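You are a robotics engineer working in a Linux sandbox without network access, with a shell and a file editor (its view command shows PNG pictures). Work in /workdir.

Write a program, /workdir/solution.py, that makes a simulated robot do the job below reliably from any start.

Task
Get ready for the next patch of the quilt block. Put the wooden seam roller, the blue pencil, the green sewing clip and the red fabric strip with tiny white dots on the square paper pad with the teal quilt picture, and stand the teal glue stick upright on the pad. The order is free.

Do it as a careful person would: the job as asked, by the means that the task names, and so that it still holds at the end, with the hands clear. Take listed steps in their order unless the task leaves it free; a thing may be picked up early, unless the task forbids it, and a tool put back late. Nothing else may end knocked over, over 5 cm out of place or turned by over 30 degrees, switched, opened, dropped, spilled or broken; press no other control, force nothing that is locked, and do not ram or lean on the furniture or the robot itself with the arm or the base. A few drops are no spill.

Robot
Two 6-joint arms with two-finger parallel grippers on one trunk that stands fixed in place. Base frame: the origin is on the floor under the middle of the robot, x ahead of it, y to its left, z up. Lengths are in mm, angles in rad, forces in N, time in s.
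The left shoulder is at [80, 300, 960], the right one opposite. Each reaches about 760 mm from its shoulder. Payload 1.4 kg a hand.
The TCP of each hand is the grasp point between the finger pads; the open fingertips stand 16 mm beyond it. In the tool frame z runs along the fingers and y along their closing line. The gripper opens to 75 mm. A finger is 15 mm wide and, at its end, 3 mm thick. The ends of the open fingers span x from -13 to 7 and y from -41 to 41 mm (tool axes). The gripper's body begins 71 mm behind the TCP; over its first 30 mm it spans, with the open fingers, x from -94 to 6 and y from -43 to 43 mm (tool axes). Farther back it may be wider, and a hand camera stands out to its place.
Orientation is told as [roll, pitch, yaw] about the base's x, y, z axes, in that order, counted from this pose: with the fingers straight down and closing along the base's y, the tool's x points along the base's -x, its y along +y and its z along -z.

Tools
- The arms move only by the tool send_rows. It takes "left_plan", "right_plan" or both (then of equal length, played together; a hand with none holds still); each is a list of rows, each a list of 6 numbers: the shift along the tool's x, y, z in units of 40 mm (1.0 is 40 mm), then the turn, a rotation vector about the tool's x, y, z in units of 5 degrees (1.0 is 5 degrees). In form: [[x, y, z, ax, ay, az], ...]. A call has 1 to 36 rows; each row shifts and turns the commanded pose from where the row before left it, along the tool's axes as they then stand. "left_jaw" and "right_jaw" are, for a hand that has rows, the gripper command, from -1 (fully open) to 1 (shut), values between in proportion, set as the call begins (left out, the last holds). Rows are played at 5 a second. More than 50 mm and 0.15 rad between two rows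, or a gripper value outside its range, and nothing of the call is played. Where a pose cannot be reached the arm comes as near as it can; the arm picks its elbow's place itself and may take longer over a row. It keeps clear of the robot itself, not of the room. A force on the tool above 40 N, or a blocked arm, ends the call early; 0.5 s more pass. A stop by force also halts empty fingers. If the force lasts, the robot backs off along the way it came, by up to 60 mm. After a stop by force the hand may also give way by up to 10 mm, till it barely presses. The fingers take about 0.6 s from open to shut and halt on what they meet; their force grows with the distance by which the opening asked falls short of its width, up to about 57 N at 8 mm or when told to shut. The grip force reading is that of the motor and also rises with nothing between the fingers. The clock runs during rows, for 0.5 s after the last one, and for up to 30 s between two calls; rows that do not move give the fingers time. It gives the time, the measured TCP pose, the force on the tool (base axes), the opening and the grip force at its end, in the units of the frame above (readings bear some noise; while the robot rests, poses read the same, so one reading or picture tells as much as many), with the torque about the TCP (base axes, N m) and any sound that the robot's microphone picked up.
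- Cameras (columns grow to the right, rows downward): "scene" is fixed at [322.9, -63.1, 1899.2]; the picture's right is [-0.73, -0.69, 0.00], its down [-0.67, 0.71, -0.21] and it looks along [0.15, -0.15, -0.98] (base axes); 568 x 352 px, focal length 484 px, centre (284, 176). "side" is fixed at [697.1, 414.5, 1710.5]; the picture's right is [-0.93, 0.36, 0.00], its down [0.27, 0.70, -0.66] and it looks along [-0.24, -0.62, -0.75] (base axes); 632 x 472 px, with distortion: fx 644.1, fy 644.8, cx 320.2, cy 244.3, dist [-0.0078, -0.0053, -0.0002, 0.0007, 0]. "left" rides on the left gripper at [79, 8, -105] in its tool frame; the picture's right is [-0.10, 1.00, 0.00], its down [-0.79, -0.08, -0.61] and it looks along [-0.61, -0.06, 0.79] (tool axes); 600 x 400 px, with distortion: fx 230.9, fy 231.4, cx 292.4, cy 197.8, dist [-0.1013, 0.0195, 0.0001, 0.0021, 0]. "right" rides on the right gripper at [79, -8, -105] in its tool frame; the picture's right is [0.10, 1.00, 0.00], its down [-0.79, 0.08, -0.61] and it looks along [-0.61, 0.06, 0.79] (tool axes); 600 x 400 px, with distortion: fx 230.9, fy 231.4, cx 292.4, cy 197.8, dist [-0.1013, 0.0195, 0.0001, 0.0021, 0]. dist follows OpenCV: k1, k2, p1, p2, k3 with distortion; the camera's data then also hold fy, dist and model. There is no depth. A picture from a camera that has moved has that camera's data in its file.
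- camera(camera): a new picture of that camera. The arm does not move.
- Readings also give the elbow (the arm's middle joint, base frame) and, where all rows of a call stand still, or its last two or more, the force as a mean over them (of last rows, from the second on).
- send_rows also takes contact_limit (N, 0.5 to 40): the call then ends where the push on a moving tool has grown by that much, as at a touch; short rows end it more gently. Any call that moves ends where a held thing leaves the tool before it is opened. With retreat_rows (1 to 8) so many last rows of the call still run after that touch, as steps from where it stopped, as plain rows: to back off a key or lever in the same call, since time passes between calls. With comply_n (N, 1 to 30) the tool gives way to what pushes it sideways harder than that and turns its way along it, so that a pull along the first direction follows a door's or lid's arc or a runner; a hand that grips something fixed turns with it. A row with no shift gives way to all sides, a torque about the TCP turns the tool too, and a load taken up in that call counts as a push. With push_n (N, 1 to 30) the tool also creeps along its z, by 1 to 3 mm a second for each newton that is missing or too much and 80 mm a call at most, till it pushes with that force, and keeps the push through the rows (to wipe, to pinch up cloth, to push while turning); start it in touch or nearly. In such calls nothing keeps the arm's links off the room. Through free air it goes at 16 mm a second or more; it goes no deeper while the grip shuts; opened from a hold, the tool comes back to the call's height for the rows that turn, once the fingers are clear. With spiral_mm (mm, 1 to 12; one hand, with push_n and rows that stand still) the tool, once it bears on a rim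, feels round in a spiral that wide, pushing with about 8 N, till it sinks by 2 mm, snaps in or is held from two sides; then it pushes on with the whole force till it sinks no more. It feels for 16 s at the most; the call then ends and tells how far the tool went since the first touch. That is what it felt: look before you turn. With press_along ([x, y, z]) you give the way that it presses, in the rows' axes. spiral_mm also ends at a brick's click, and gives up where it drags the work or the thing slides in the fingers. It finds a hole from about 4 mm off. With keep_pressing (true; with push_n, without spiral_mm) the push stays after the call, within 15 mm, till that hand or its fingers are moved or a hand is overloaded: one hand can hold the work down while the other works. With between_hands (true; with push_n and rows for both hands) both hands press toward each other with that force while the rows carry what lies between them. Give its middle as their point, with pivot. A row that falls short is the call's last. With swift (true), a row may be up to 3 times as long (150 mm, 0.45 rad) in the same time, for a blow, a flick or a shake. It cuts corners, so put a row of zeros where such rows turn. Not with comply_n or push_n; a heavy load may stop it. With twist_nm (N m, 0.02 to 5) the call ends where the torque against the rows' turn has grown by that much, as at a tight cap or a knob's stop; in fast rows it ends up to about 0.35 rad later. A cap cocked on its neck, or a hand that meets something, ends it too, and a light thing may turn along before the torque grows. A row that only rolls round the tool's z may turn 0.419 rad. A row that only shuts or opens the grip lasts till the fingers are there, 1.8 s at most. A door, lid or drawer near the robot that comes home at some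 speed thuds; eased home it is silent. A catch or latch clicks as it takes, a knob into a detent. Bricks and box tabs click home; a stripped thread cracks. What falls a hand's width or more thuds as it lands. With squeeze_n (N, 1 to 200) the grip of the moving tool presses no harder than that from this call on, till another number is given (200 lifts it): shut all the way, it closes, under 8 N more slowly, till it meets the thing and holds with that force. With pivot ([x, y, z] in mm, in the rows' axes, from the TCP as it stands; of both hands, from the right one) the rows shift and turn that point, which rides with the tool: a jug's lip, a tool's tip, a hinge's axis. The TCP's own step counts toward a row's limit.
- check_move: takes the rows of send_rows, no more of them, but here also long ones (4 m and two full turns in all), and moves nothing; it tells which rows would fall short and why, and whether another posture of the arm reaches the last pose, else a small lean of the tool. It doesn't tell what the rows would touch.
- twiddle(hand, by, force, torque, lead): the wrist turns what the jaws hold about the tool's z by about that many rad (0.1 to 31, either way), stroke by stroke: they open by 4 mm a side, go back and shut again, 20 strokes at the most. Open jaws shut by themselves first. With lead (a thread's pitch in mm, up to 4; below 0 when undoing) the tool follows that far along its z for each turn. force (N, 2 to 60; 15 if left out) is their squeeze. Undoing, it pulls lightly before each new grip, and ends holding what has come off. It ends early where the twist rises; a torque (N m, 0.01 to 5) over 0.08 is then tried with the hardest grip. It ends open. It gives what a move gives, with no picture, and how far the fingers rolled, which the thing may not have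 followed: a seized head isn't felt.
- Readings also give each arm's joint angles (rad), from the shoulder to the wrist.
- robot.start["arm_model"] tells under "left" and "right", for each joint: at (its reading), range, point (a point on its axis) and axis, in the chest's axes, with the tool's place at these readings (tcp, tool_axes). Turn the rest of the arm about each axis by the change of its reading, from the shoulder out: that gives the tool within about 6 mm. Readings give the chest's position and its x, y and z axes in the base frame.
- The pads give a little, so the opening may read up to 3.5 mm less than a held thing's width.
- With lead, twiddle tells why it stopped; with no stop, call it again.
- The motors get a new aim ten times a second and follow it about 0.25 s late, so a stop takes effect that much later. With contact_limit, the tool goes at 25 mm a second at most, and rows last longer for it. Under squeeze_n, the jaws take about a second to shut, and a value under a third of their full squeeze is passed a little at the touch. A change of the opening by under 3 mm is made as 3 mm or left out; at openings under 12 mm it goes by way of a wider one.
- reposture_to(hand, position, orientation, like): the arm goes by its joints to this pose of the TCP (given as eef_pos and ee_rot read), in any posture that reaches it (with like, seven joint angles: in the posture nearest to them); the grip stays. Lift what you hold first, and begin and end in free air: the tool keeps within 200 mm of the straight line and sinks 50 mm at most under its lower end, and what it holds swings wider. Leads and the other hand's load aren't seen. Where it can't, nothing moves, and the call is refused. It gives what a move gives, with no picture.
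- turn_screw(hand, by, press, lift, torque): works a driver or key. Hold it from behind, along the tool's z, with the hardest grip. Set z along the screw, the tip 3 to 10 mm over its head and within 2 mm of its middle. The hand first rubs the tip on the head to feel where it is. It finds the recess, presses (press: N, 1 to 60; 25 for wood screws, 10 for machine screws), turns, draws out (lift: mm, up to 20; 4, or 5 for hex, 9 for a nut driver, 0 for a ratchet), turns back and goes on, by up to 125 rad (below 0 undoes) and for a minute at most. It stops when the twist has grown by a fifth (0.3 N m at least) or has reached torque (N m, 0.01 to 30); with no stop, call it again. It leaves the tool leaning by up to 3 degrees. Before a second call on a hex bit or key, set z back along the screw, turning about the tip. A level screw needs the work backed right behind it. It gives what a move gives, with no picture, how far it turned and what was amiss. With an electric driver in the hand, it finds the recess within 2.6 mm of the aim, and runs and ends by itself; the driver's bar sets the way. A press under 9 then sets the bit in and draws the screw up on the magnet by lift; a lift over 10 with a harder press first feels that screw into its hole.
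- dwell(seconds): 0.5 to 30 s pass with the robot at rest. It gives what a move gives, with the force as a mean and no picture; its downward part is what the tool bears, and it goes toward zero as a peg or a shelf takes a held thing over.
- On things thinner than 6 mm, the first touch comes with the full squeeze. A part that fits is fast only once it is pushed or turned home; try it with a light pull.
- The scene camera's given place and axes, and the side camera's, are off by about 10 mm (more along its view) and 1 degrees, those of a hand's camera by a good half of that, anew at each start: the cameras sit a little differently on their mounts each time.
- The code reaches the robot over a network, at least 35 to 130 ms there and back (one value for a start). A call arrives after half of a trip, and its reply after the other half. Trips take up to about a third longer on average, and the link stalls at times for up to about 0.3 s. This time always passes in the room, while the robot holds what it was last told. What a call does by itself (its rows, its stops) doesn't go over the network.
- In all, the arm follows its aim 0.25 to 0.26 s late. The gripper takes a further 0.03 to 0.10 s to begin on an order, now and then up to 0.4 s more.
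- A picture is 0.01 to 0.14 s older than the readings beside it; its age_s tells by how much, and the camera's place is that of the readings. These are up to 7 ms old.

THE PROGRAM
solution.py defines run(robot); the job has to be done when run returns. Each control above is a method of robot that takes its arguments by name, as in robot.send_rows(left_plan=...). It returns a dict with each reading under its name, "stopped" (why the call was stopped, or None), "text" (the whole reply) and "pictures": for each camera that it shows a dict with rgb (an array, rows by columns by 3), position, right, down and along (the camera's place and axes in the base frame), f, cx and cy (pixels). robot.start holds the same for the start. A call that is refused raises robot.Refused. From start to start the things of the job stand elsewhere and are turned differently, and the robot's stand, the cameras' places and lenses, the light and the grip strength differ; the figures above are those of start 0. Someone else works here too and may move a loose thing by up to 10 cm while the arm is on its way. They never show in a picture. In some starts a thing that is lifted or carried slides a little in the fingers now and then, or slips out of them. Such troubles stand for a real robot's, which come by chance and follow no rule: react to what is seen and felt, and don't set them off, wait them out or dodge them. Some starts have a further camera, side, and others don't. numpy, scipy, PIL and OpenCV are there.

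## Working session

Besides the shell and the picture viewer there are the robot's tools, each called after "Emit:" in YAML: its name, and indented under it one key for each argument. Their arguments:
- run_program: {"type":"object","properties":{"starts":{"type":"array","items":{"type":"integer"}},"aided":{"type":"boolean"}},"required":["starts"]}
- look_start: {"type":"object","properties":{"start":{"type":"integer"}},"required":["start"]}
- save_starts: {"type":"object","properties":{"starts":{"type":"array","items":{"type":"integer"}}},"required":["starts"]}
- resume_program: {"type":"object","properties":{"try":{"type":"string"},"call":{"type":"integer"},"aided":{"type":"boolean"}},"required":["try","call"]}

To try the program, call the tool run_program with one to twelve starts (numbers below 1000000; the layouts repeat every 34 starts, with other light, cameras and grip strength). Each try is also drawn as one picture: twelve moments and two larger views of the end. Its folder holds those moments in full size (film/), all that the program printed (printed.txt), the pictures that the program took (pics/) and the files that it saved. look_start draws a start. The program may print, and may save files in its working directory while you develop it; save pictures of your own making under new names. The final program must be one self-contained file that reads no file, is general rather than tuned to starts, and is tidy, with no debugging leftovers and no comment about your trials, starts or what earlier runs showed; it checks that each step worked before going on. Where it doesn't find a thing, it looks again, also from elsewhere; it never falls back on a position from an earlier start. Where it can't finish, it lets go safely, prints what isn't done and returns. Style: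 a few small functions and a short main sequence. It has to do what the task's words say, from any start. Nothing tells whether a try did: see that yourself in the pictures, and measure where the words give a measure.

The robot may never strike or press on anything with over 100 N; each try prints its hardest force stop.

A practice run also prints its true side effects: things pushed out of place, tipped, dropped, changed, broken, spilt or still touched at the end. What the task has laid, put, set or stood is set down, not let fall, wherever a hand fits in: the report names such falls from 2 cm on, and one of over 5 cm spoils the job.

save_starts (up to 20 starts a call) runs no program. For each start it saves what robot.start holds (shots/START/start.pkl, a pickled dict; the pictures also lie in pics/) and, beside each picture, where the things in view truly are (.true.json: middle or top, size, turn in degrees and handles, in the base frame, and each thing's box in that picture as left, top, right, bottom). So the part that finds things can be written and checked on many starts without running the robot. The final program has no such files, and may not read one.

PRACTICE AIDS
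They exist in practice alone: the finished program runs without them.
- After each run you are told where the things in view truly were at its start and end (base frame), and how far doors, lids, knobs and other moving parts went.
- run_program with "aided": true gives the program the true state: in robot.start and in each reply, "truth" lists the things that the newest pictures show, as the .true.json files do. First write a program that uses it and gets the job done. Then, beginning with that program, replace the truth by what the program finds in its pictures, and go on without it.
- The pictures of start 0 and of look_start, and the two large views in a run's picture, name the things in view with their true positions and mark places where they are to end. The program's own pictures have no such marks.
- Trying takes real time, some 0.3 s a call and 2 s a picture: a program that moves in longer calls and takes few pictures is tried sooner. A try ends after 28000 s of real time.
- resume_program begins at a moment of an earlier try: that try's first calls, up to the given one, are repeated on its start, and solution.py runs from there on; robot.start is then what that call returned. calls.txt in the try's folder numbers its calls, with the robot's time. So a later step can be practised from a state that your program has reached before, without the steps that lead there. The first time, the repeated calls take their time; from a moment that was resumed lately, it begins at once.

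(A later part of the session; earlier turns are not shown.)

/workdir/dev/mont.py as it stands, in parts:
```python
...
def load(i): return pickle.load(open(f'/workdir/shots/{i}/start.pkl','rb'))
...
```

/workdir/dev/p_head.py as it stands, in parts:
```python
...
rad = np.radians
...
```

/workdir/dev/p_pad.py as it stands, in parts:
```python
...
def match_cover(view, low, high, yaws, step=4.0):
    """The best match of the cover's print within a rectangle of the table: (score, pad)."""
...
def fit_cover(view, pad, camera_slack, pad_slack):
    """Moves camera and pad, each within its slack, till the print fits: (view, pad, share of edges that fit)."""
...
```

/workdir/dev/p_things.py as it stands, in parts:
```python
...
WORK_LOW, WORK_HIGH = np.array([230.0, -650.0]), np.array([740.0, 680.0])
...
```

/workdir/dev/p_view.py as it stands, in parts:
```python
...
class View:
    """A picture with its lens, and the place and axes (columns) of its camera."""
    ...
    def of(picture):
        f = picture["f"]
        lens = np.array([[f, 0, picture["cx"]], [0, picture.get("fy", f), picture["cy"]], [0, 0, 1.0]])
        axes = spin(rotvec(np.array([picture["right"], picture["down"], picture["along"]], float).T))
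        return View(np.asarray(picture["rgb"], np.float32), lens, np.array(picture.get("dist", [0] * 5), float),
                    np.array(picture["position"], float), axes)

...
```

```bash
cd /workdir/dev; cat p_arm.py p_view.py p_pad.py; cat mont.py ed.py
```

```text
# ---------------------------------------------------------------- moving an arm

TRAVEL = 1045.0                                 # height of the TCP that clears the glue stick
PARKED = np.array([1.0, 0.1, 1.45, 1.25, 0, 0])
WIDE = 75.0


def glide(base, start, end, step):
    """Poses from start to end that swing about the shoulder and ease in and out, at most step apart."""
    ends = []
    for place, axes in start, end:
        offset = place[:2] - base[:2]
        bearing = np.arctan2(offset[1], offset[0])
        angles = Rotation.from_matrix(turn(2, -bearing) @ axes @ FINGERS_DOWN).as_euler("ZYX")
        ends.append(np.r_[bearing, np.linalg.norm(offset), place[2], angles])
    change = ends[1] - ends[0]
    length = max(np.linalg.norm(change[:3] * [max(ends[0][1], ends[1][1]), 1, 1]),
                 300 * np.linalg.norm([change[0] + change[3], change[4], change[5]]))
    share = (1 - np.cos(np.linspace(0, np.pi, int(length / step * np.pi / 2) + 2)[1:])) / 2
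    bearing, out, z, heading, pitch, lean = (ends[0] + share[:, None] * change).T
    return at_height(base[:2] + unit(bearing) * out[:, None], z), tool_axes(bearing + heading, -pitch, lean)


def raised(pose, height):
    return pose[0] + height * UP, pose[1]


class Arm:
    """One arm. Its poses are in the table frame: the readings, put right by the errors measured."""

    def __init__(self, robot, side):
        self.robot, self.side = robot, side
        points = robot.start["arm_model"][side]["point"]
        self.read_base = np.array(robot.start["chest position"]) + [*points[0][:2], points[1][2]]
        self.errors = np.zeros(15)              # of the joints, the shoulder's place and the camera's mount
        self.read(robot.start)
        self.aim = self.reading
        camera = View.of(robot.start["pictures"][side])
        place, axes = forward(self.read_base, self.reading)
        self.camera = replace(camera, place=(camera.place - place) @ axes, axes=axes.T @ camera.axes)

    def read(self, reply):
        axes = Rotation.from_euler("xyz", reply[self.side + "_ee_rot"]).as_matrix() @ FINGERS_DOWN
        self.reading = inverse(self.read_base, np.array(reply[self.side + "_eef_pos"], float), axes)
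        self.opening = reply[self.side + "_grip_width"]

    @property
    def base(self):
        return self.read_base + self.errors[6:9]

    @property
    def pose(self):
        return self.pose_at(self.reading)

    def pose_at(self, joints):
        return forward(self.base, joints + self.errors[:6])

    def joints_for(self, pose):
        return inverse(self.base, *pose) - self.errors[:6]

    def view(self, rgb, joints, errors):
        place, axes = forward(self.read_base + errors[6:9], joints + errors[:6])
        camera = self.camera.nudged(errors[9:])
        return replace(camera, rgb=rgb, place=place + axes @ camera.place, axes=axes @ camera.axes)

    def look(self):
        return self.view(photo(self.robot, self.side).rgb, self.reading, self.errors)

    def rows_for(self, path):
        """The rows for a path of joint angles, with long steps halved."""
        joints = np.array([self.aim, *path])
        while True:
            places, axes = forward(self.read_base, joints)
            shifts = np.einsum("ni,nij->nj", np.diff(places, axis=0), axes[:-1])
            turns = rotvec(np.swapaxes(axes[:-1], 1, 2) @ axes[1:])
            long = np.flatnonzero((np.linalg.norm(shifts, axis=1) > 48) | (np.linalg.norm(turns, axis=1) > 0.14))
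            if not len(long):
                return np.c_[shifts / 40, np.degrees(turns) / 5]
            joints = np.insert(joints, long + 1, (joints[long] + joints[long + 1]) / 2, 0)

    def play(self, path, opening=None):
        """Follows a path of joint angles; False if the robot stopped on the way."""
        rows = self.rows_for(path)
        jaw = {} if opening is None else {self.side + "_jaw": 1 - 2 * opening / WIDE}
        for part in np.array_split(rows, (len(rows) + 35) // 36):
            try:
                reply = self.robot.send_rows(**{self.side + "_plan": part.tolist()}, **jaw)
                self.read(reply)
            except self.robot.Refused:
                reply = None
            if not reply or reply["stopped"] or "out of reach" in reply["text"]:
                self.aim = self.reading
                return False
        self.aim = path[-1]
        return True

    def nearest_joints(self, places, axes):
        """Joint angles for poses. Where the arm would run out of reach, the fingers point farther outward."""
        offsets = places - self.base
        bearing = turn(2, np.arctan2(offsets[:, 1], offsets[:, 0]))[:, None]
        swings = bearing @ turn(1, -rad(np.arange(50))) @ np.swapaxes(bearing, -1, -2)
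        joints = self.joints_for((places[:, None], swings @ axes[:, None]))
        beyond = np.maximum(JOINT_LOW[2] - joints[..., 2], joints[..., 3] - JOINT_HIGH[3]).clip(0)
        joints = joints[np.arange(len(joints)), beyond.argmin(1)]
        excess = joints[:, 2] - np.clip(joints[:, 2], JOINT_LOW[2], JOINT_HIGH[2])
        return np.clip(joints + excess[:, None] * [0, 0.5, -1, 0.5, 0, 0], JOINT_LOW, JOINT_HIGH)

    def move(self, pose, step=30, opening=None):
        """Goes to a pose, or as near to it as the joints allow."""
        path = self.nearest_joints(*glide(self.base, self.pose_at(self.aim), pose, step))
        return self.play([*path, path[-1]], opening)

    def hop(self, pose, opening=None):
        """Goes to a pose; by way of travel height unless it is close by."""
        if np.linalg.norm((pose[0] - self.pose[0])[:2]) > 20:
            self.rise()
            if not self.move((np.r_[pose[0][:2], TRAVEL], pose[1]), opening=opening):
                return False
        return pose[0][2] > TRAVEL - 5 or self.move(pose, step=20, opening=opening)

    def shift(self, offset, twist=(0, 0, 0), step=10):
        place, axes = self.pose_at(self.aim)
        return self.move((place + offset, spin(twist) @ axes), step=step)

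    def settle(self, pose):
        """Takes out what the soft joints leave between the tool and a pose."""
        for _ in range(3):
            miss, twist = pose[0] - self.pose[0], rotvec(pose[1] @ self.pose[1].T)
            off = max(np.linalg.norm(miss) / 1.5, np.linalg.norm(twist) / rad(1))
            if not 1 < off < 25 or self.lag() > 10 or not self.shift(miss, twist):
                break

    def lag(self):
        """How far the tool stays above where it is told to be."""
        return self.pose[0][2] - self.pose_at(self.aim)[0][2]

    def touch_down(self, pose, press):
        """Lowers the tool to a pose, and on till it lags by press more than in free air: a light touch."""
        self.move(raised(pose, 22), step=10)
        free = self.lag()
        self.settle(raised(pose, 8))
        most = min(max(free, self.lag()), 6) + press
        depth = self.pose[0][2] - pose[0][2] + press
        for _ in range(4):
            if depth < 1.5 or self.lag() > most or not self.shift(-depth * UP, step=5):
                break
            depth = most - self.lag()

    def grip(self, opening):
        self.play([self.aim] * 6, opening)

    def rise(self):
        place, axes = self.pose_at(self.aim)
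        if place[2] < TRAVEL - 20:
            self.move((np.r_[place[:2], TRAVEL - 10], axes), step=20)

    def park(self):
        """Swings the open hand aside, out of the scene camera's way."""
        parked = PARKED * [np.sign(self.base[1]), 1, 1, 1, 1, 1]
        for _ in range(3):
            if abs(self.reading - parked).max() < 0.08:
                break
            self.rise()
            self.move(self.pose_at(parked), step=40, opening=WIDE)
            if abs(self.reading - parked).max() >= 0.08:
                self.aim = self.reading


def photo(robot, camera):
    return View.of(robot.camera(camera=camera)["pictures"][camera])


def lookouts(arm, target, count):
    """Unlike poses, high over the table, from which the hand camera sees a spot short of the fingers."""
    bearing = np.arctan2(*(target - arm.base[:2])[::-1])
    heading, tilt, lean, short, aside = (values.ravel() for values in np.meshgrid(
        bearing + rad(np.arange(-75, 76, 25)), rad([0, 10, 20, 30]), rad([-12, 0, 12]),
        np.arange(-40, 330, 30.0), [-60.0, 0, 60]))
    axes = tool_axes(heading, tilt, lean)
    place = at_height(target - unit(bearing) * short[:, None] + unit(bearing + np.pi / 2) * aside[:, None], TRAVEL)
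    joints = arm.joints_for((place, axes))
    pixel = arm.camera.pixels(np.einsum("ni,nij->nj", [*target, TABLE] - place, axes))
    joints = joints[(joint_room(joints) > 0) & (place[:, 0] < 560) & (abs(pixel - [295, 115]) < [150, 45]).all(1)]
    chosen = []
    while len(chosen) < min(count, len(joints)):
        apart = np.linalg.norm((joints[:, None] - (chosen or [joints.mean(0)])) * [1, 1, 1, 1, 1.5, 0.7], axis=2).min(1)
        chosen.append(joints[apart.argmax() if chosen else apart.argmin()])
    return [arm.pose_at(joints) for joints in chosen]


# ---------------------------------------------------------------- measuring an arm's errors

ERROR_SIZES = np.r_[rad([1.5, 2.5, 2.5, 3, 2, 2]), 25, 25, 4, 8, 8, 8, rad([0.7] * 3)]
STRAY_SIZES = np.repeat([1.0, rad(0.2)], 3)


def find_fingertips(pictures, camera):
    """Pixels of the two open fingertips: what stays dark in all pictures is the hand."""
    bright = cv2.GaussianBlur(np.max([rgb.max(-1) for rgb in pictures], 0), (0, 0), 0.6)
    tips = []
    for u, v in camera.pixels(FINGERTIPS).astype(int):
        patch = cv2.resize(bright[v - 50:v + 60, u - 50:u + 50], None, fx=4, fy=4, interpolation=cv2.INTER_CUBIC)
        dark = patch <= 0.4 * np.percentile(patch, 70) + 0.6 * np.percentile(patch, 3)
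        _, labels, stats, _ = cv2.connectedComponentsWithStats(dark.astype(np.uint8))
        rows, columns = np.nonzero(labels == 1 + stats[1:, 4].argmax())
        tip = np.array([columns[rows < rows.min() + 4].mean(), rows.min()])
        tips.append((tip + 0.5) / 4 - 0.5 + [u - 50, v - 50])
    return np.array(tips)


def sight_pad(view, pad):
    """The view with its camera moved to about where the pad's print says that it is, or None."""
    tries = [view.nudged(np.array([0, 0, 0, a, b, 0])) for a, b in product(rad([-5, 0, 5]), repeat=2)]
    matches = [match_cover(v, pad.middle - 90, pad.middle + 90, pad.yaw + rad([-4, 0, 4])) for v in tries]
    best = 0.8, None
    for i in np.argsort([-score for score, _ in matches])[:2]:
        seen = matches[i][1]
        back = turn(2, pad.yaw - seen.yaw)
        guess = replace(view, place=back @ (view.place - [*seen.middle, 0]) + [*pad.middle, 0],
                        axes=back @ tries[i].axes)
        best = max(best, align_cover(guess, pad), key=itemgetter(0))
    return best[1]


def fit_errors(arm, pad, sightings, tips):
    """Sets the arm's errors so that they explain where the camera sees the print and the fingertips.

    Each posture may stray a little from them. Gives the share of the print's edges that then fit.
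    """
    def views(x):
        return [arm.view(seen.rgb, joints, x[:15] * ERROR_SIZES).nudged(stray * STRAY_SIZES)
                for (joints, seen), stray in zip(sightings, x[15:].reshape(-1, 6))]

    def misfit(x, pad_misfits, scale):
        off_tips = arm.camera.nudged((x[:15] * ERROR_SIZES)[9:]).pixels(FINGERTIPS) - tips
        return np.r_[x, np.arcsinh(off_tips.ravel() / 0.8) * 2,
                     np.arcsinh(np.concatenate([f(view) for f, view in zip(pad_misfits, views(x))]) / scale) * 0.7]

    marks = at_height(pad.outward(EDGE_POINTS[::12]), PAD_TOP)
    misfits = [lambda view, seen=seen: (view.pixels(marks) - seen.pixels(marks)).ravel() for _, seen in sightings]
    x = least_squares(misfit, np.zeros(15 + 6 * len(sightings)), args=(misfits, 2), max_nfev=15).x
    for reach in 4, 3, 2:
        misfits = [edge_misfit(view, pad, reach) for view in views(x)]
        x = least_squares(misfit, x, args=(misfits, reach / 4), max_nfev=8).x
    arm.errors = x[:15] * ERROR_SIZES
    return np.median([(abs(f(view)) < 0.7).sum() for f, view in zip(misfits, views(x))]) / len(EDGE_POINTS)


def calibrate(arm, pad):
    """Looks at the bare pad from several postures to learn the arm's errors; False if they do not fit."""
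    sightings = []
    for pose in lookouts(arm, pad.middle, 10):
        if len(sightings) < 6 and arm.move(pose, step=40, opening=WIDE):
            seen = sight_pad(arm.look(), pad)
            sightings += [(arm.reading, seen)] if seen else []
    if len(sightings) < 3:
        return False
    return fit_errors(arm, pad, sightings, find_fingertips([seen.rgb for _, seen in sightings], arm.camera)) > 0.45


# ---------------------------------------------------------------- pictures

@dataclass
class View:
    """A picture with its lens, and the place and axes (columns) of its camera."""
    rgb: np.ndarray
    lens: np.ndarray
    dist: np.ndarray
    place: np.ndarray
    axes: np.ndarray

    @staticmethod
    def of(picture):
        f = picture["f"]
        lens = np.array([[f, 0, picture["cx"]], [0, picture.get("fy", f), picture["cy"]], [0, 0, 1.0]])
        axes = spin(rotvec(np.array([picture["right"], picture["down"], picture["along"]], float).T))
        return View(np.asarray(picture["rgb"], np.float32), lens, np.array(picture.get("dist", [0] * 5), float),
                    np.array(picture["position"], float), axes)

    def nudged(self, change):
        return replace(self, place=self.place + change[:3], axes=spin(change[3:]) @ self.axes)

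    def pixels(self, points):
        local = (points - self.place) @ self.axes
        x, y = (local[..., i] / np.maximum(local[..., 2], 1e-3) for i in (0, 1))
        k1, k2, p1, p2, k3 = self.dist
        r2 = np.minimum(x * x + y * y, 9)
        gain = 1 + r2 * (k1 + r2 * (k2 + r2 * k3))
        bent = np.stack([x * gain + 2 * p1 * x * y + p2 * (r2 + 2 * x * x),
                         y * gain + 2 * p2 * x * y + p1 * (r2 + 2 * y * y)], -1)
        return np.clip(bent * self.lens.diagonal()[:2] + self.lens[:2, 2], -1e4, 1e4)

    def colours(self, points):
        """Colours at an image-shaped array of points; black outside the picture."""
        return cv2.remap(self.rgb, self.pixels(points).astype(np.float32), None, cv2.INTER_LINEAR)


# ---------------------------------------------------------------- the pad

LOGS = (10.6, 28.1, 45.9, 63.1)     # half widths of the quilt block's nested squares
BLOCK_Y, BANNER_Y = -8.2, 57.9      # the block's middle and the banner's lower edge on the cover


@dataclass
class Pad:
    middle: np.ndarray
    yaw: float

    def outward(self, xy):
        """Cover coordinates to table coordinates."""
        return self.middle + xy @ turn(2, self.yaw)[:2, :2].T

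    def inward(self, xy):
        return (xy - self.middle) @ turn(2, self.yaw)[:2, :2]

    def margin(self, xy):
        """How far points lie inside the pad's outline."""
        return (PAD_HALF - abs(self.inward(xy))).min(-1)

    def nudged(self, change):
        return Pad(self.middle + change[:2], self.yaw + change[2])

    def apart(self, other):
        """How far the print lies from that of the pad in another pose."""
        return np.linalg.norm(self.outward(EDGE_POINTS) - other.outward(EDGE_POINTS), axis=1).max()


def cover_tealness(xy):
    """How teal the cover's print is at points of the cover."""
    x, y = xy[..., 0], xy[..., 1] - BLOCK_Y
    ring = np.maximum(abs(x), abs(y))
    teal = (ring < LOGS[3]) & (np.searchsorted(LOGS, np.maximum(x, y)) == np.searchsorted(LOGS, ring))
    banner = (xy[..., 1] > BANNER_Y) & (abs(xy) < PAD_HALF).all(-1)
    return np.where(ring < LOGS[0], -1.5, teal + 0.85 * banner).astype(np.float32)


def cover_edges():
    """Points on the borders of the teal print, and their normals toward the lighter side."""
    (a, b, c, d), (w, h), low = LOGS, PAD_HALF - [0, BLOCK_Y], BANNER_Y - BLOCK_Y
    outlines = ([(-w, low), (w, low), (w, h), (-w, h), (-w, low)],
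                [(-d, c), (-c, c), (-c, b), (-b, b), (-b, a), (a, a), (a, -b), (b, -b), (b, -c), (c, -c),
                 (c, -d), (d, -d), (d, d), (-d, d), (-d, c)])
    points, normals = [], []
    for outline in map(np.array, outlines):
        for start, end in zip(outline, outline[1:]):
            length = np.linalg.norm(end - start)
            along = (end - start) / length
            for s in np.linspace(3, length - 3, int(length / 5)):
                points.append(start + s * along + [0, BLOCK_Y])
                normals.append([along[1], -along[0]])
    return np.array(points), np.array(normals)


EDGE_POINTS, EDGE_NORMALS = cover_edges()


def tealness(view, xy):
    """How teal a picture is at points of the pad's plane, and where it is light enough to tell."""
    rgb = view.colours(at_height(xy, PAD_TOP))
    teal, lit = (rgb[..., 2] - rgb[..., 0]) / (rgb.sum(-1) + 90), rgb.max(-1) > 55
    return np.clip(teal - np.median(teal[lit] if lit.any() else 0), -0.15, 0.1) * lit, lit


def match_cover(view, low, high, yaws, step=4.0):
    """The best match of the cover's print within a rectangle of the table: (score, pad)."""
    spots = grid(np.array(low) - 112, np.array(high) + 112, step)
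    teal, lit = tealness(view, spots)
    teal = np.where(lit & (teal > -0.06), teal.clip(0, 0.06), 0.025)    # what covers the print tells nothing
    teal += 0.004 * (np.indices(teal.shape).sum(0) % 2)                 # keeps blank areas from matching
    window, best = grid((-112, -112), (112, 112), step), (-1.0, None)
    for yaw in yaws:
        model = cover_tealness(Pad(np.zeros(2), yaw).inward(window)).clip(0)
        scores = cv2.matchTemplate(teal.astype(np.float32), model, cv2.TM_CCOEFF_NORMED)
        _, score, _, (column, row) = cv2.minMaxLoc(scores)
        if score > best[0]:
            best = score, Pad(spots[row, column] + 112, yaw)
    return best


def align_cover(view, pad):
    """Moves the camera till the teal of its picture lies on that of the print, blurred at first: (match, view)."""
    spots = grid((-99, -102), (100, 103), 3.0)
    slack, x = np.repeat([60, rad(10)], 3), np.zeros(6)

    def standard(image, weight, blur):
        image = cv2.GaussianBlur(image * weight, (0, 0), blur) / (cv2.GaussianBlur(weight, (0, 0), blur) + 0.01)
        image = (image - np.average(image, weights=weight + 1e-6)) * weight
        return image.ravel() / (np.linalg.norm(image) + 1e-9)

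    for blur in np.repeat([4, 2, 1], 5):
        shown = [tealness(view.nudged(y * slack), pad.outward(spots)) for y in (x, *(x + 0.01 * np.eye(6)))]
        weight = np.all([lit for _, lit in shown], 0).astype(np.float32)
        now, *moved = (standard(teal, weight, blur) for teal, _ in shown)
        model, slope = standard(cover_tealness(spots), weight, blur), (moved - now) / 0.01
        x += np.linalg.solve(slope @ slope.T + 0.002 * np.eye(6), slope @ (model - now) - 0.002 * x)
    return now @ model, view.nudged(x * slack)


def edge_misfit(view, pad, reach):
    """Finds the print's edges within reach (px) of where they should be; gives their misfit for any view and pad."""
    def pixels(v, p, points):
        return v.pixels(at_height(p.outward(points), PAD_TOP))

    middle = pixels(view, pad, EDGE_POINTS)
    along = pixels(view, pad, EDGE_POINTS + EDGE_NORMALS[:, ::-1] * [1, -1]) - middle
    across = along[:, ::-1] * [1, -1] / (np.linalg.norm(along, axis=1)[:, None] + 1e-9)
    across *= np.sign((across * (pixels(view, pad, EDGE_POINTS + EDGE_NORMALS) - middle)).sum(1))[:, None]
    lines = middle[:, None] + across[:, None] * np.arange(-reach - 1, reach + 1.01, 0.125)[:, None]
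    rgb = cv2.remap(cv2.GaussianBlur(view.rgb, (0, 0), 0.7), lines.astype(np.float32), None, cv2.INTER_CUBIC)
    warmth = rgb @ np.float32([1, 0, -0.5])
    rise = cv2.GaussianBlur(warmth[:, 16:] - warmth[:, :-16], (9, 1), 0)
    peak = rise.argmax(1)
    good = (rise.max(1) > 6) & (peak > 0) & (peak < rise.shape[1] - 1) & (rgb.max(-1).min(1) > 45)
    found = lines[good, peak[good] + 8]
    return lambda v, p=pad: ((pixels(v, p, EDGE_POINTS[good]) - found) * across[good]).sum(1)


def fit_cover(view, pad, camera_slack, pad_slack):
    """Moves camera and pad, each within its slack, till the print fits: (view, pad, share of edges that fit)."""
    slack = np.r_[np.repeat(camera_slack, 3), np.repeat(pad_slack, (2, 1))]
    x = np.zeros(9)

    def moved(y):
        return view.nudged((y * slack)[:6]), pad.nudged((y * slack)[6:])

    for reach in (3, 2, 1.5):
        misfit = edge_misfit(*moved(x), reach)
        x = least_squares(lambda y: np.r_[np.arcsinh(misfit(*moved(y)) * 4 / reach), 0.7 * y], x, max_nfev=20).x
    return *moved(x), (abs(misfit(*moved(x))) < 0.7).sum() / len(EDGE_POINTS)


import pickle,numpy as np,cv2,json,sys
from PIL import Image
def load(i): return pickle.load(open(f'/workdir/shots/{i}/start.pkl','rb'))
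def mont(ims,cols,W=None,H=None):
    W=W or max(i.shape[1] for i in ims);H=H or max(i.shape[0] for i in ims)
    rows=(len(ims)+cols-1)//cols
    M=np.zeros((rows*H,cols*W,3),np.uint8)
    for k,i in enumerate(ims):
        i=i[:H,:W]
        M[k//cols*H:k//cols*H+i.shape[0],k%cols*W:k%cols*W+i.shape[1]]=i
    return M
def sub(f,a,b,new):
    s=open(f).read();i=s.index(a);j=s.index(b,i) if b else len(s);open(f,'w').write(s[:i]+new+s[j:])
def rep(f,a,b):
    s=open(f).read();assert a in s,a;open(f,'w').write(s.replace(a,b))
```

```bash
cd /workdir/dev; cat dbg.py; cat t36.py; ls ../runs | tail -30; ls ../shots
```

```text
# ================= DEV ONLY
import pickle,time as _time
np.set_printoptions(precision=1,suppress=True,linewidth=220)
LOG=[];ST=dict(truth={},t=0,job=None,tp=None,pad0=None,out=open('dbg.txt','w'))
def P(*a):print('%6.1f'%ST['t'],*a,file=ST['out'],flush=True)
class Spy:
    def __init__(s,r):s.r=r;s.start=r.start;s.Refused=r.Refused;s.note(r.start)
    def note(s,o):
        if o.get('time_s') is not None:ST['t']=o['time_s']
        if o.get('truth'):
            ST['truth']={t['name']:t for t in o['truth']}
            if ST['tp'] is None and 'foundation paper pad' in ST['truth']:
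                t=ST['truth']['foundation paper pad'];ST['tp']=Pad(np.array(t['centre'][:2]),rad(t['yaw']))
        return o
    def camera(s,**k):return s.note(s.r.camera(**k))
    def send_rows(s,**k):
        o=s.note(s.r.send_rows(**k));ST['reply']=o
        ex=[l for l in o['text'].split('\n') if l and not l.startswith(('left_','right_','chest','time_s','left joints','right joints'))]
        if o['stopped'] or ex:P('   STOP',o['stopped'],ex)
        return o
def _true(kind):
    t=ST['truth'].get({'fabric strip':'dotted fabric strip'}.get(kind.name,kind.name))
    if not t or ST['tp'] is None or ST['pad0'] is None:return None
    y=rad(t.get('yaw',0))+ST['pad0'].yaw-ST['tp'].yaw;xy=ST['pad0'].outward(ST['tp'].inward(np.array(t['centre'][:2])))
    if 'own_corners' in t:
        c=np.array(t['own_corners'])[:,:2];d=c[2]+c[3]-c[0]-c[1];y=np.arctan2(d[1],d[0])+ST['pad0'].yaw-ST['tp'].yaw
    return xy+(kind is ROLLER)*10*unit(y),y,t
def _keep(tag,view,**k):
    LOG.append(dict(tag=tag,view=dict(view.__dict__,rgb=cv2.imencode('.png',view.rgb.astype(np.uint8))[1]),truth=ST['truth'],t=ST['t'],**k));return len(LOG)-1
def _wrap(name):
    def deco(f):
        g=globals()[name];globals()[name]=lambda *a,**k:f(g,*a,**k)
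    return deco
def _d(t):return t and dict(t.__dict__,kind=t.kind.name)
@_wrap('find')
def _(g,view,kind,last,pad,*a):
    r=g(view,kind,last,pad,*a);sc=view.place[2]>1400;tr=_true(kind)
    i=_keep('find',view,kind=kind.name,last=_d(last),pad=pad.__dict__,true=tr,got=_d(r),scene=sc) if not sc or kind is STRIP else -1
    s='  find#%d %s %s:'%(i,'scene' if sc else 'hand',kind.name.split()[-1]);bad=r is None
    if r:
        s+=' %s %4.0f%s c%.2f m%.0f'%(r.xy,np.degrees(wrap(r.yaw)),' up'*r.upright,contrast(evidence(view,kind,pad),r),r.margin(pad))
        if tr:
            e=(r.xy-tr[0])@turn(2,tr[1])[:2,:2];s+=' err %s %.0f'%(e,np.degrees(wrap(r.yaw-tr[1],2*np.pi if kind is ROLLER else np.pi))*(not r.upright));bad=np.linalg.norm(e)>9
    else:s+=' NONE true %s'%(tr and (tr[0],np.degrees(tr[1]).round(),tr[2]['centre'][2],tr[2].get('tilt')),)
    if bad or not sc:P(s+' <<<<'*int(bad))
    return r
@_wrap('find_pad')
def _(g,job):
    r=g(job);ST['job']=job;ST['pad0']=job.pad;P('pad',job.pad.middle,np.degrees(job.pad.yaw),r);return r
@_wrap('follow_pad')
def _(g,job):
    p=job.pad;r=g(job)
    if np.linalg.norm(job.pad.middle-p.middle)>2:P('PAD MOVED',job.pad.middle-p.middle,np.degrees(job.pad.yaw-p.yaw))
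    return r
@_wrap('pad_now')
def _(g,job):
    r=g(job)
    if r.apart(job.pad)>6:P('  PAD now',r.middle-job.pad.middle,'%.0f'%r.apart(job.pad))
    return r
@_wrap('sight_pad')
def _(g,view,pad):
    r=g(view,pad);ST.setdefault('sights',[]).append('s' if r else '-')
    if not r:_keep('nosight',view,pad=pad.__dict__)
    return r
@_wrap('fit_errors')
def _(g,arm,pad,sightings,tips):
    r=g(arm,pad,sightings,tips)
    P('cal',arm.side,''.join(ST.pop('sights')),'share %.2f'%r,'tips',abs(arm.camera.nudged(arm.errors[9:]).pixels(FINGERTIPS)-tips).max().round(1),np.degrees(arm.errors[:6]),arm.errors[6:12],np.degrees(arm.errors[12:]));return r
_pk=Arm.park
def _p(s):
    n=abs(s.reading-PARKED*[np.sign(s.base[1]),1,1,1,1,1]).max();_pk(s)
    e=s.reading-PARKED*[np.sign(s.base[1]),1,1,1,1,1]
    if n>.08 and abs(e).max()>.05:P('  PARK off',np.degrees(e))
Arm.park=_p
@_wrap('plan')
def _(g,job,todo):
    m=g(job,todo)
    if not m:P('NO PLAN',todo[0].kind.name,todo[0].xy);return m
    a=Rotation.from_matrix(m.hold.tool_pose(m.thing)[1]@FINGERS_DOWN).as_euler('ZYX',degrees=True)
    P('PLAN',m.thing.kind.name,m.arm.side,'tilt %.0f lean %.0f skew %.0f'%(-a[1],a[2],np.degrees(m.skew)),m.thing.xy,'->',m.goal.xy,'%.0f m%.0f'%(np.degrees(wrap(m.goal.yaw)),m.goal.margin(job.pad)))
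    return m
_td=Arm.touch_down
def _t(s,pose,press,*a):
    r=_td(s,pose,press,*a);P('  touch err',s.pose[0]-pose[0],'lag',s.pose[0]-s.pose_at(s.aim)[0],'level %.1f'%np.degrees(s.pose[1][2,1]),'w',s.opening);return r
Arm.touch_down=_t
def _peek(tag,kind):
    if PEEK:
        a=ST['arm'];v=a.look();tr=_true(kind);a=ST['arm']
        if tr:P('  %s TRUE'%tag,tr[0],'%.0f'%np.degrees(wrap(tr[1])),{k:tr[2][k] for k in('tilt','foot_top_z','top_z','lies_open') if k in tr[2]},'INHAND',(np.r_[tr[0],tr[2]['centre'][2]]-a.pose[0]-a.pose[1]@ST['hold'].origin)@turn(2,Rotation.from_matrix(a.pose[1]@FINGERS_DOWN).as_euler('ZYX')[0]))
        _keep(tag,v,kind=kind.name,true=_true(kind),pose=a.pose,opening=a.opening)
@_wrap('pick')
def _(g,job,arm,thing,hold):
    ST['arm']=arm;h=g(job,arm,thing,hold);P('  pick w',arm.opening,ST['reply'][arm.side+'_finger_force'],h and h.origin-hold.origin);return h
@_wrap('carry')
def _(g,arm,hold,goal,*a):
    ST['hold']=hold;r=g(arm,hold,goal,*a);P('  carried',r,'w',arm.opening,'over',arm.pose[0]-hold.tool_pose(goal)[0]);_peek('carried',goal.kind);return r
_run=run
def run(robot):
    t0=_time.time()
    try:_run(Spy(robot))
    finally:
        pickle.dump(LOG,open('log.pkl','wb'));print('sim %.0f s, real %.0f s'%(ST['t'],_time.time()-t0))
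PEEK=True
@_wrap('grip_cost')
def _(g,job,move,thing):
    r=g(job,move,thing)
    if r>12:P('  grip cost %.0f'%r,thing.xy)
    return r
from lib import *
import glob,sys
def margins(T):
    p=T['foundation paper pad'];pad=Pad(np.array(p['centre'][:2]),rad(p['yaw']));s=''
    for n in ('dotted fabric strip','sewing clip','pencil','seam roller','glue stick'):
        t=T.get(n)
        if not t:s+=' | %s ?'%n.split()[-1];continue
        if 'own_corners' in t:c=np.array(t['own_corners'])[:,:2]
        else:c=Pad(np.array(t['centre'][:2]),rad(t['yaw'])).outward(np.array([[1,1],[1,-1],[-1,1],[-1,-1]])*np.array(t['size'][:2])/2*(.75 if n=='glue stick' else 1))
        s+=' | %s %3.0f (%2.0f) z%.0f'%(n.split()[-1],pad.margin(c).min(),pad.margin(np.array(t['centre'][:2])),t['centre'][2])
    return s
if __name__=='__main__':
  for run in sorted(p.split('/')[-1] for g in sys.argv[1:] for p in glob.glob('/workdir/runs/%s_*'%g)):
    L=pickle.load(open('/workdir/runs/%s/log.pkl'%run,'rb'));T={}
    for l in L:T.update(l['truth'])
    print(run.ljust(12),margins(T))
021_start77
021_start79
021_start81
022_start71
022_start74
022_start77
022_start79
022_start81
022_start82
023_start71
023_start74
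023_start77
023_start79
023_start81
024_start20
024_start21
024_start22
024_start23
024_start24
024_start25
024_start26
025_start27
025_start28
025_start29
025_start30
025_start31
025_start32
025_start33
026_start28
026_start31
0
1
10
11
12
13
14
15
16
17
18
19
2
20
21
22
23
24
25
26
27
28
29
3
30
31
32
33
4
5
6
7
8
9
```

```bash
cd /workdir/dev; ls ../shots/28 ../shots/28/pics; python3 - <<'P'
import pickle
S=pickle.load(open('scene.pkl','rb'));print(type(S),len(S));v,pad,T=S[0];print(v.keys(),pad,list(T));print(T['glue stick'])
P
cat ../runs/026_start31/dbg.txt | grep -E "PLAN|cal "; cat ../runs/025_start31/printed.txt; cat ../runs/026_start28/dbg.txt | grep -E "PLAN|cal "
```

```text
../shots/28:
pics
start.pkl

../shots/28/pics:
000_left.json
000_left.png
000_left.true.json
000_right.json
000_right.png
000_right.true.json
000_scene.json
000_scene.png
000_scene.true.json
000_side.json
000_side.png
000_side.true.json
<class 'dict'> 20
dict_keys(['rgb', 'lens', 'dist', 'place', 'axes']) {'middle': array([ 514.42681479, -127.42586949]), 'yaw': np.float64(4.729739069197437)} ['dotted fabric strip', 'foundation paper pad', 'seam roller', 'pencil', 'sewing clip', 'glue stick', 'green clip jaw', 'seam roller wheel', 'iron cord', 'glue stick cap', 'pale dotted fabric strip', 'pale flowered fabric strip', 'dark striped fabric strip', 'plain fabric strip', 'dark leafy fabric strip', 'seam allowance ruler']
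{'name': 'glue stick', 'centre': [660.0, -130.0, 942.0], 'size': [25.0, 25.0, 80.0], 'yaw': -90.0, 'tilt': 0, 'foot_top_z': [902.0, 982.0], 'box': [195, 315, 218, 346]}
  37.0 cal left ssssss share 0.94 tips 0.1 [ 0.1  0.2 -0.5 -1.6  0.8 -0.2] [-11.1 -13.8   0.8  -0.2   1.7  10.5] [ 0.4 -0.4 -0.1]
  87.5 cal right ssssss share 0.74 tips 0.2 [-0.7  0.2  0.5  3.  -0.2  2.1] [ 9.6 -9.2 -2.   4.1  3.6  2. ] [-0.3 -0.2 -0.2]
  94.7 PLAN fabric strip right tilt 35 lean 0 skew 0 [540.4 -37.9] -> [375.7 154.2] -149 m19
 155.3 PLAN sewing clip right tilt 35 lean -0 skew 0 [ 506.6 -115.2] -> [324.5 186.5] -134 m12
 207.8 PLAN pencil left tilt 40 lean 9 skew 0 [ 404.7 -195.9] -> [381.9 216.2] -179 m7
 264.7 PLAN seam roller left tilt 15 lean 0 skew 0 [457.6 417.1] -> [398.9  91.5] -164 m6
 310.2 PLAN glue stick left tilt 45 lean 0 skew -30 [612. 109.] -> [459.2 159.8] 16 m21
All five things are on the pad.
  49.7 cal left ssssss share 0.77 tips 0.1 [-0.3  0.1 -0.  -1.8  0.8  0.6] [-30.4  11.5   2.2  -2.6  -8.    7.3] [-0.9  0.1 -0.2]
  87.6 cal right ssssss share 0.77 tips 0.0 [-0.3  0.2 -1.1 -3.8  0.8  2.8] [-43.6   9.3  -1.1   7.1  -5.    0.1] [ 0.2 -0.1 -0.3]
  94.3 PLAN fabric strip right tilt 40 lean 0 skew 0 [ 567.3 -165.8] -> [460.5  73.8] -165 m13
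 152.3 PLAN sewing clip right tilt 30 lean 0 skew 0 [ 392. -194.] -> [483.1 -16. ] 15 m42
 205.2 PLAN pencil right tilt 30 lean 0 skew 0 [ 446.1 -311.6] -> [487.7 -47.5] -180 m9
 253.3 PLAN seam roller left tilt 35 lean 0 skew 0 [531.6 197.5] -> [483.2  28.2] 15 m19
 307.7 PLAN glue stick right tilt 60 lean 0 skew 30 [638. -22.] -> [528.6  -7.4] 75 m42
 322.2 NO PLAN Thing(kind=Kind(name='glue stick', hue=186, hue_span=22, saturation=0.26, parts=[array([[ 13. ,  12.5,   0. ],
 331.9 PLAN glue stick right tilt 60 lean 0 skew 30 [638. -22.] -> [537.6  -7.3] 75 m33
 343.2 NO PLAN Thing(kind=Kind(name='glue stick', hue=186, hue_span=22, saturation=0.26, parts=[array([[ 13. ,  12.5,   0. ],
 352.1 PLAN glue stick right tilt 60 lean 0 skew 30 [638. -22.] -> [537.7 -16.4] 30 m32
 363.4 NO PLAN Thing(kind=Kind(name='glue stick', hue=186, hue_span=22, saturation=0.26, parts=[array([[ 13. ,  12.5,   0. ],
 372.3 PLAN glue stick right tilt 60 lean 0 skew 30 [638. -22.] -> [546.6 -11.8] 60 m23
 386.8 NO PLAN Thing(kind=Kind(name='glue stick', hue=186, hue_span=22, saturation=0.26, parts=[array([[ 13. ,  12.5,   0. ],
 396.6 PLAN glue stick right tilt 60 lean 0 skew 30 [638. -22.] -> [533.1 -16.4] 15 m37
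 411.3 NO PLAN Thing(kind=Kind(name='glue stick', hue=186, hue_span=22, saturation=0.26, parts=[array([[ 13. ,  12.5,   0. ],
 420.9 PLAN glue stick right tilt 60 lean 0 skew 30 [638. -22.] -> [537.7 -16.4] 15 m33
 432.3 NO PLAN Thing(kind=Kind(name='glue stick', hue=186, hue_span=22, saturation=0.26, parts=[array([[ 13. ,  12.5,   0. ],
 441.2 PLAN glue stick right tilt 60 lean 0 skew 30 [638. -22.] -> [528.7 -11.9] 45 m41
 452.5 NO PLAN Thing(kind=Kind(name='glue stick', hue=186, hue_span=22, saturation=0.26, parts=[array([[ 13. ,  12.5,   0. ],
```

```bash
cd /workdir/dev; export OMP_NUM_THREADS=1 OPENBLAS_NUM_THREADS=1; cat > mkscene.py <<'P'
from lib import *
S=pickle.load(open('scene.pkl','rb'));S={i:S[i] for i in range(20)}
for i in range(20,34):
    st=load(i);view=View.of(st['pictures']['scene'])
    _, pad = match_cover(view, WORK_LOW, WORK_HIGH, rad(np.arange(0, 360, 6)))
    view, pad, share = fit_cover(view, pad, (15, rad(0.3)), (100, 1))
    T=json.load(open(f'/workdir/shots/{i}/pics/000_scene.true.json'))
    T=T if isinstance(T,list) else T.get('things',T)
    T={t['name']:t for t in T}
    S[i]=(dict(view.__dict__),dict(pad.__dict__),T);print(i,share,pad.middle,len(T))
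for i in S:S[i][0]['rgb']=np.asarray(S[i][0]['rgb']).astype(np.uint8)
pickle.dump(S,open('scene34.pkl','wb'))
for i in S:
    T=S[i][2];print(i,*['%s %s'%(n.split()[-1][:3],T[n]['centre'][:2]) if n in T else n+'?' for n in ('foundation paper pad','dotted fabric strip','sewing clip','pencil','seam roller','glue stick')])
P
python3 mkscene.py
```

```text
20 0.8666666666666667 [365.58 260.52] 13
21 0.8611111111111112 [406.7  -59.58] 9
22 0.9222222222222223 [343.91  94.25] 12
23 0.8611111111111112 [479.68 -73.86] 9
24 0.9 [457.96 -97.38] 16
25 0.8555555555555555 [468.96 -82.68] 9
26 0.8611111111111112 [477.99 -83.93] 9
27 0.75 [493.45 204.87] 11
28 0.8611111111111112 [487.49  24.11] 12
29 0.7888888888888889 [ 476.31 -240.6 ] 13
30 0.8555555555555555 [468.09 -78.42] 9
31 0.9166666666666666 [398.58 156.31] 10
32 0.9166666666666666 [489.93 100.53] 11
33 0.8611111111111112 [440.41 114.81] 10
0 pad [520.0, -120.0] str [589.0, -276.0] cli [382.0, -239.0] pen [487.0, -352.0] rol [481.0, 56.0] sti [660.0, -130.0]
1 pad [434.0, 230.0] str [539.0, 74.0] cli [519.0, 3.0] pen [406.0, -46.0] rol [483.0, 490.0] sti [610.0, 220.0]
2 pad [503.0, 273.0] str [589.0, 124.0] cli [499.0, 135.0] pen [488.0, 59.0] rol [477.0, 435.0] sti [660.0, 270.0]
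3 pad [404.0, 202.0] str [539.0, -26.0] cli [374.0, -86.0] pen [416.0, -177.0] rol [458.0, 429.0] sti [610.0, 120.0]
4 pad [385.0, 128.0] str [539.0, -26.0] cli [360.0, -61.0] pen [371.0, -188.0] rol [431.0, 380.0] sti [610.0, 120.0]
5 pad [485.0, -123.0] str [589.0, -276.0] cli [429.0, -362.0] pen [586.0, -359.0] rol [530.0, 149.0] sti [660.0, -130.0]
6 pad [404.0, 190.0] str [539.0, -26.0] cli [421.0, -38.0] pen [371.0, -118.0] rol [491.0, 430.0] sti [610.0, 120.0]
7 pad [460.0, 117.0] str [539.0, -26.0] cli [340.0, -87.0] pen [509.0, -227.0] rol [476.0, 324.0] sti [610.0, 120.0]
8 pad [452.0, -59.0] str [539.0, -226.0] cli [330.0, -242.0] pen [517.0, -388.0] rol [440.0, 122.0] sti [610.0, -80.0]
9 pad [430.0, 134.0] str [539.0, -26.0] cli [413.0, -151.0] pen [381.0, -56.0] rol [448.0, 350.0] sti [610.0, 120.0]
10 pad [455.0, 188.0] str [589.0, 24.0] cli [477.0, -106.0] pen [427.0, -14.0] rol [543.0, 427.0] sti [660.0, 170.0]
11 pad [465.0, -7.0] str [539.0, -176.0] cli [381.0, -289.0] pen [488.0, -328.0] rol [454.0, 197.0] sti [610.0, -30.0]
12 pad [424.0, -67.0] str [539.0, -226.0] cli [323.0, -235.0] pen [456.0, -347.0] rol [368.0, 108.0] sti [610.0, -80.0]
13 pad [403.0, 135.0] str [539.0, -26.0] cli [386.0, -36.0] pen [363.0, -149.0] rol [488.0, 381.0] sti [610.0, 120.0]
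14 pad [515.0, 265.0] str [589.0, 124.0] cli [410.0, 23.0] pen [570.0, 1.0] rol [540.0, 399.0] sti [660.0, 270.0]
15 pad [450.0, -69.0] str [539.0, -226.0] cli [344.0, -230.0] pen [469.0, -433.0] rol [506.0, 122.0] sti [610.0, -80.0]
16 pad [470.0, -20.0] str [539.0, -176.0] cli [430.0, -190.0] pen [371.0, -292.0] rol [377.0, 123.0] sti [610.0, -30.0]
17 pad [453.0, -125.0] str [589.0, -276.0] cli [535.0, -332.0] pen [480.0, -380.0] rol [445.0, 42.0] sti [660.0, -130.0]
18 pad [446.0, -84.0] str [589.0, -276.0] cli [501.0, -292.0] pen [576.0, -408.0] rol [509.0, 138.0] sti [660.0, -130.0]
19 pad [422.0, 229.0] str [539.0, 74.0] cli [440.0, 33.0] pen [356.0, -95.0] rol [400.0, 474.0] sti [610.0, 220.0]
20 pad [372.0, 246.0] str [539.0, 74.0] cli [354.0, 121.0] pen [442.0, -94.0] rol [428.0, 536.0] sti [610.0, 220.0]
21 pad [398.0, -59.0] str [539.0, -226.0] cli [335.0, -176.0] pen [445.0, -334.0] rol [479.0, 154.0] sti [610.0, -80.0]
22 pad [367.0, 87.0] str [539.0, -126.0] cli [376.0, -130.0] pen [496.0, -288.0] rol [474.0, 330.0] sti [610.0, 20.0]
23 pad [470.0, -70.0] str [539.0, -226.0] cli [377.0, -199.0] pen [466.0, -313.0] rol [425.0, 91.0] sti [610.0, -80.0]
24 pad [447.0, -112.0] str [589.0, -276.0] cli [449.0, -294.0] pen [532.0, -434.0] rol [488.0, 92.0] sti [660.0, -130.0]
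25 pad [457.0, -85.0] str [539.0, -226.0] cli [347.0, -266.0] pen [482.0, -353.0] rol [455.0, 152.0] sti [610.0, -80.0]
26 pad [470.0, -70.0] str [539.0, -226.0] cli [489.0, -291.0] pen [482.0, -412.0] rol [515.0, 103.0] sti [610.0, -80.0]
27 pad [485.0, 222.0] str [539.0, 74.0] cli [376.0, 73.0] pen [485.0, -117.0] rol [520.0, 403.0] sti [610.0, 220.0]
28 pad [508.0, 15.0] str [589.0, -176.0] sewing clip? pen [467.0, -321.0] rol [549.0, 197.0] sti [660.0, -30.0]
29 pad [475.0, -212.0] str [589.0, -376.0] cli [539.0, -448.0] pen [452.0, -391.0] rol [516.0, 70.0] sti [660.0, -230.0]
30 pad [459.0, -76.0] str [539.0, -226.0] cli [317.0, -230.0] pen [499.0, -380.0] rol [432.0, 174.0] sti [610.0, -80.0]
31 pad [398.0, 167.0] str [539.0, -26.0] cli [506.0, -102.0] pen [405.0, -186.0] rol [460.0, 436.0] sti [610.0, 120.0]
32 pad [487.0, 107.0] str [589.0, -76.0] cli [549.0, -24.0] pen [578.0, -190.0] rol [488.0, 387.0] sti [660.0, 70.0]
33 pad [440.0, 124.0] str [539.0, -26.0] cli [512.0, -105.0] pen [470.0, -205.0] rol [525.0, 458.0] sti [610.0, 120.0]
```

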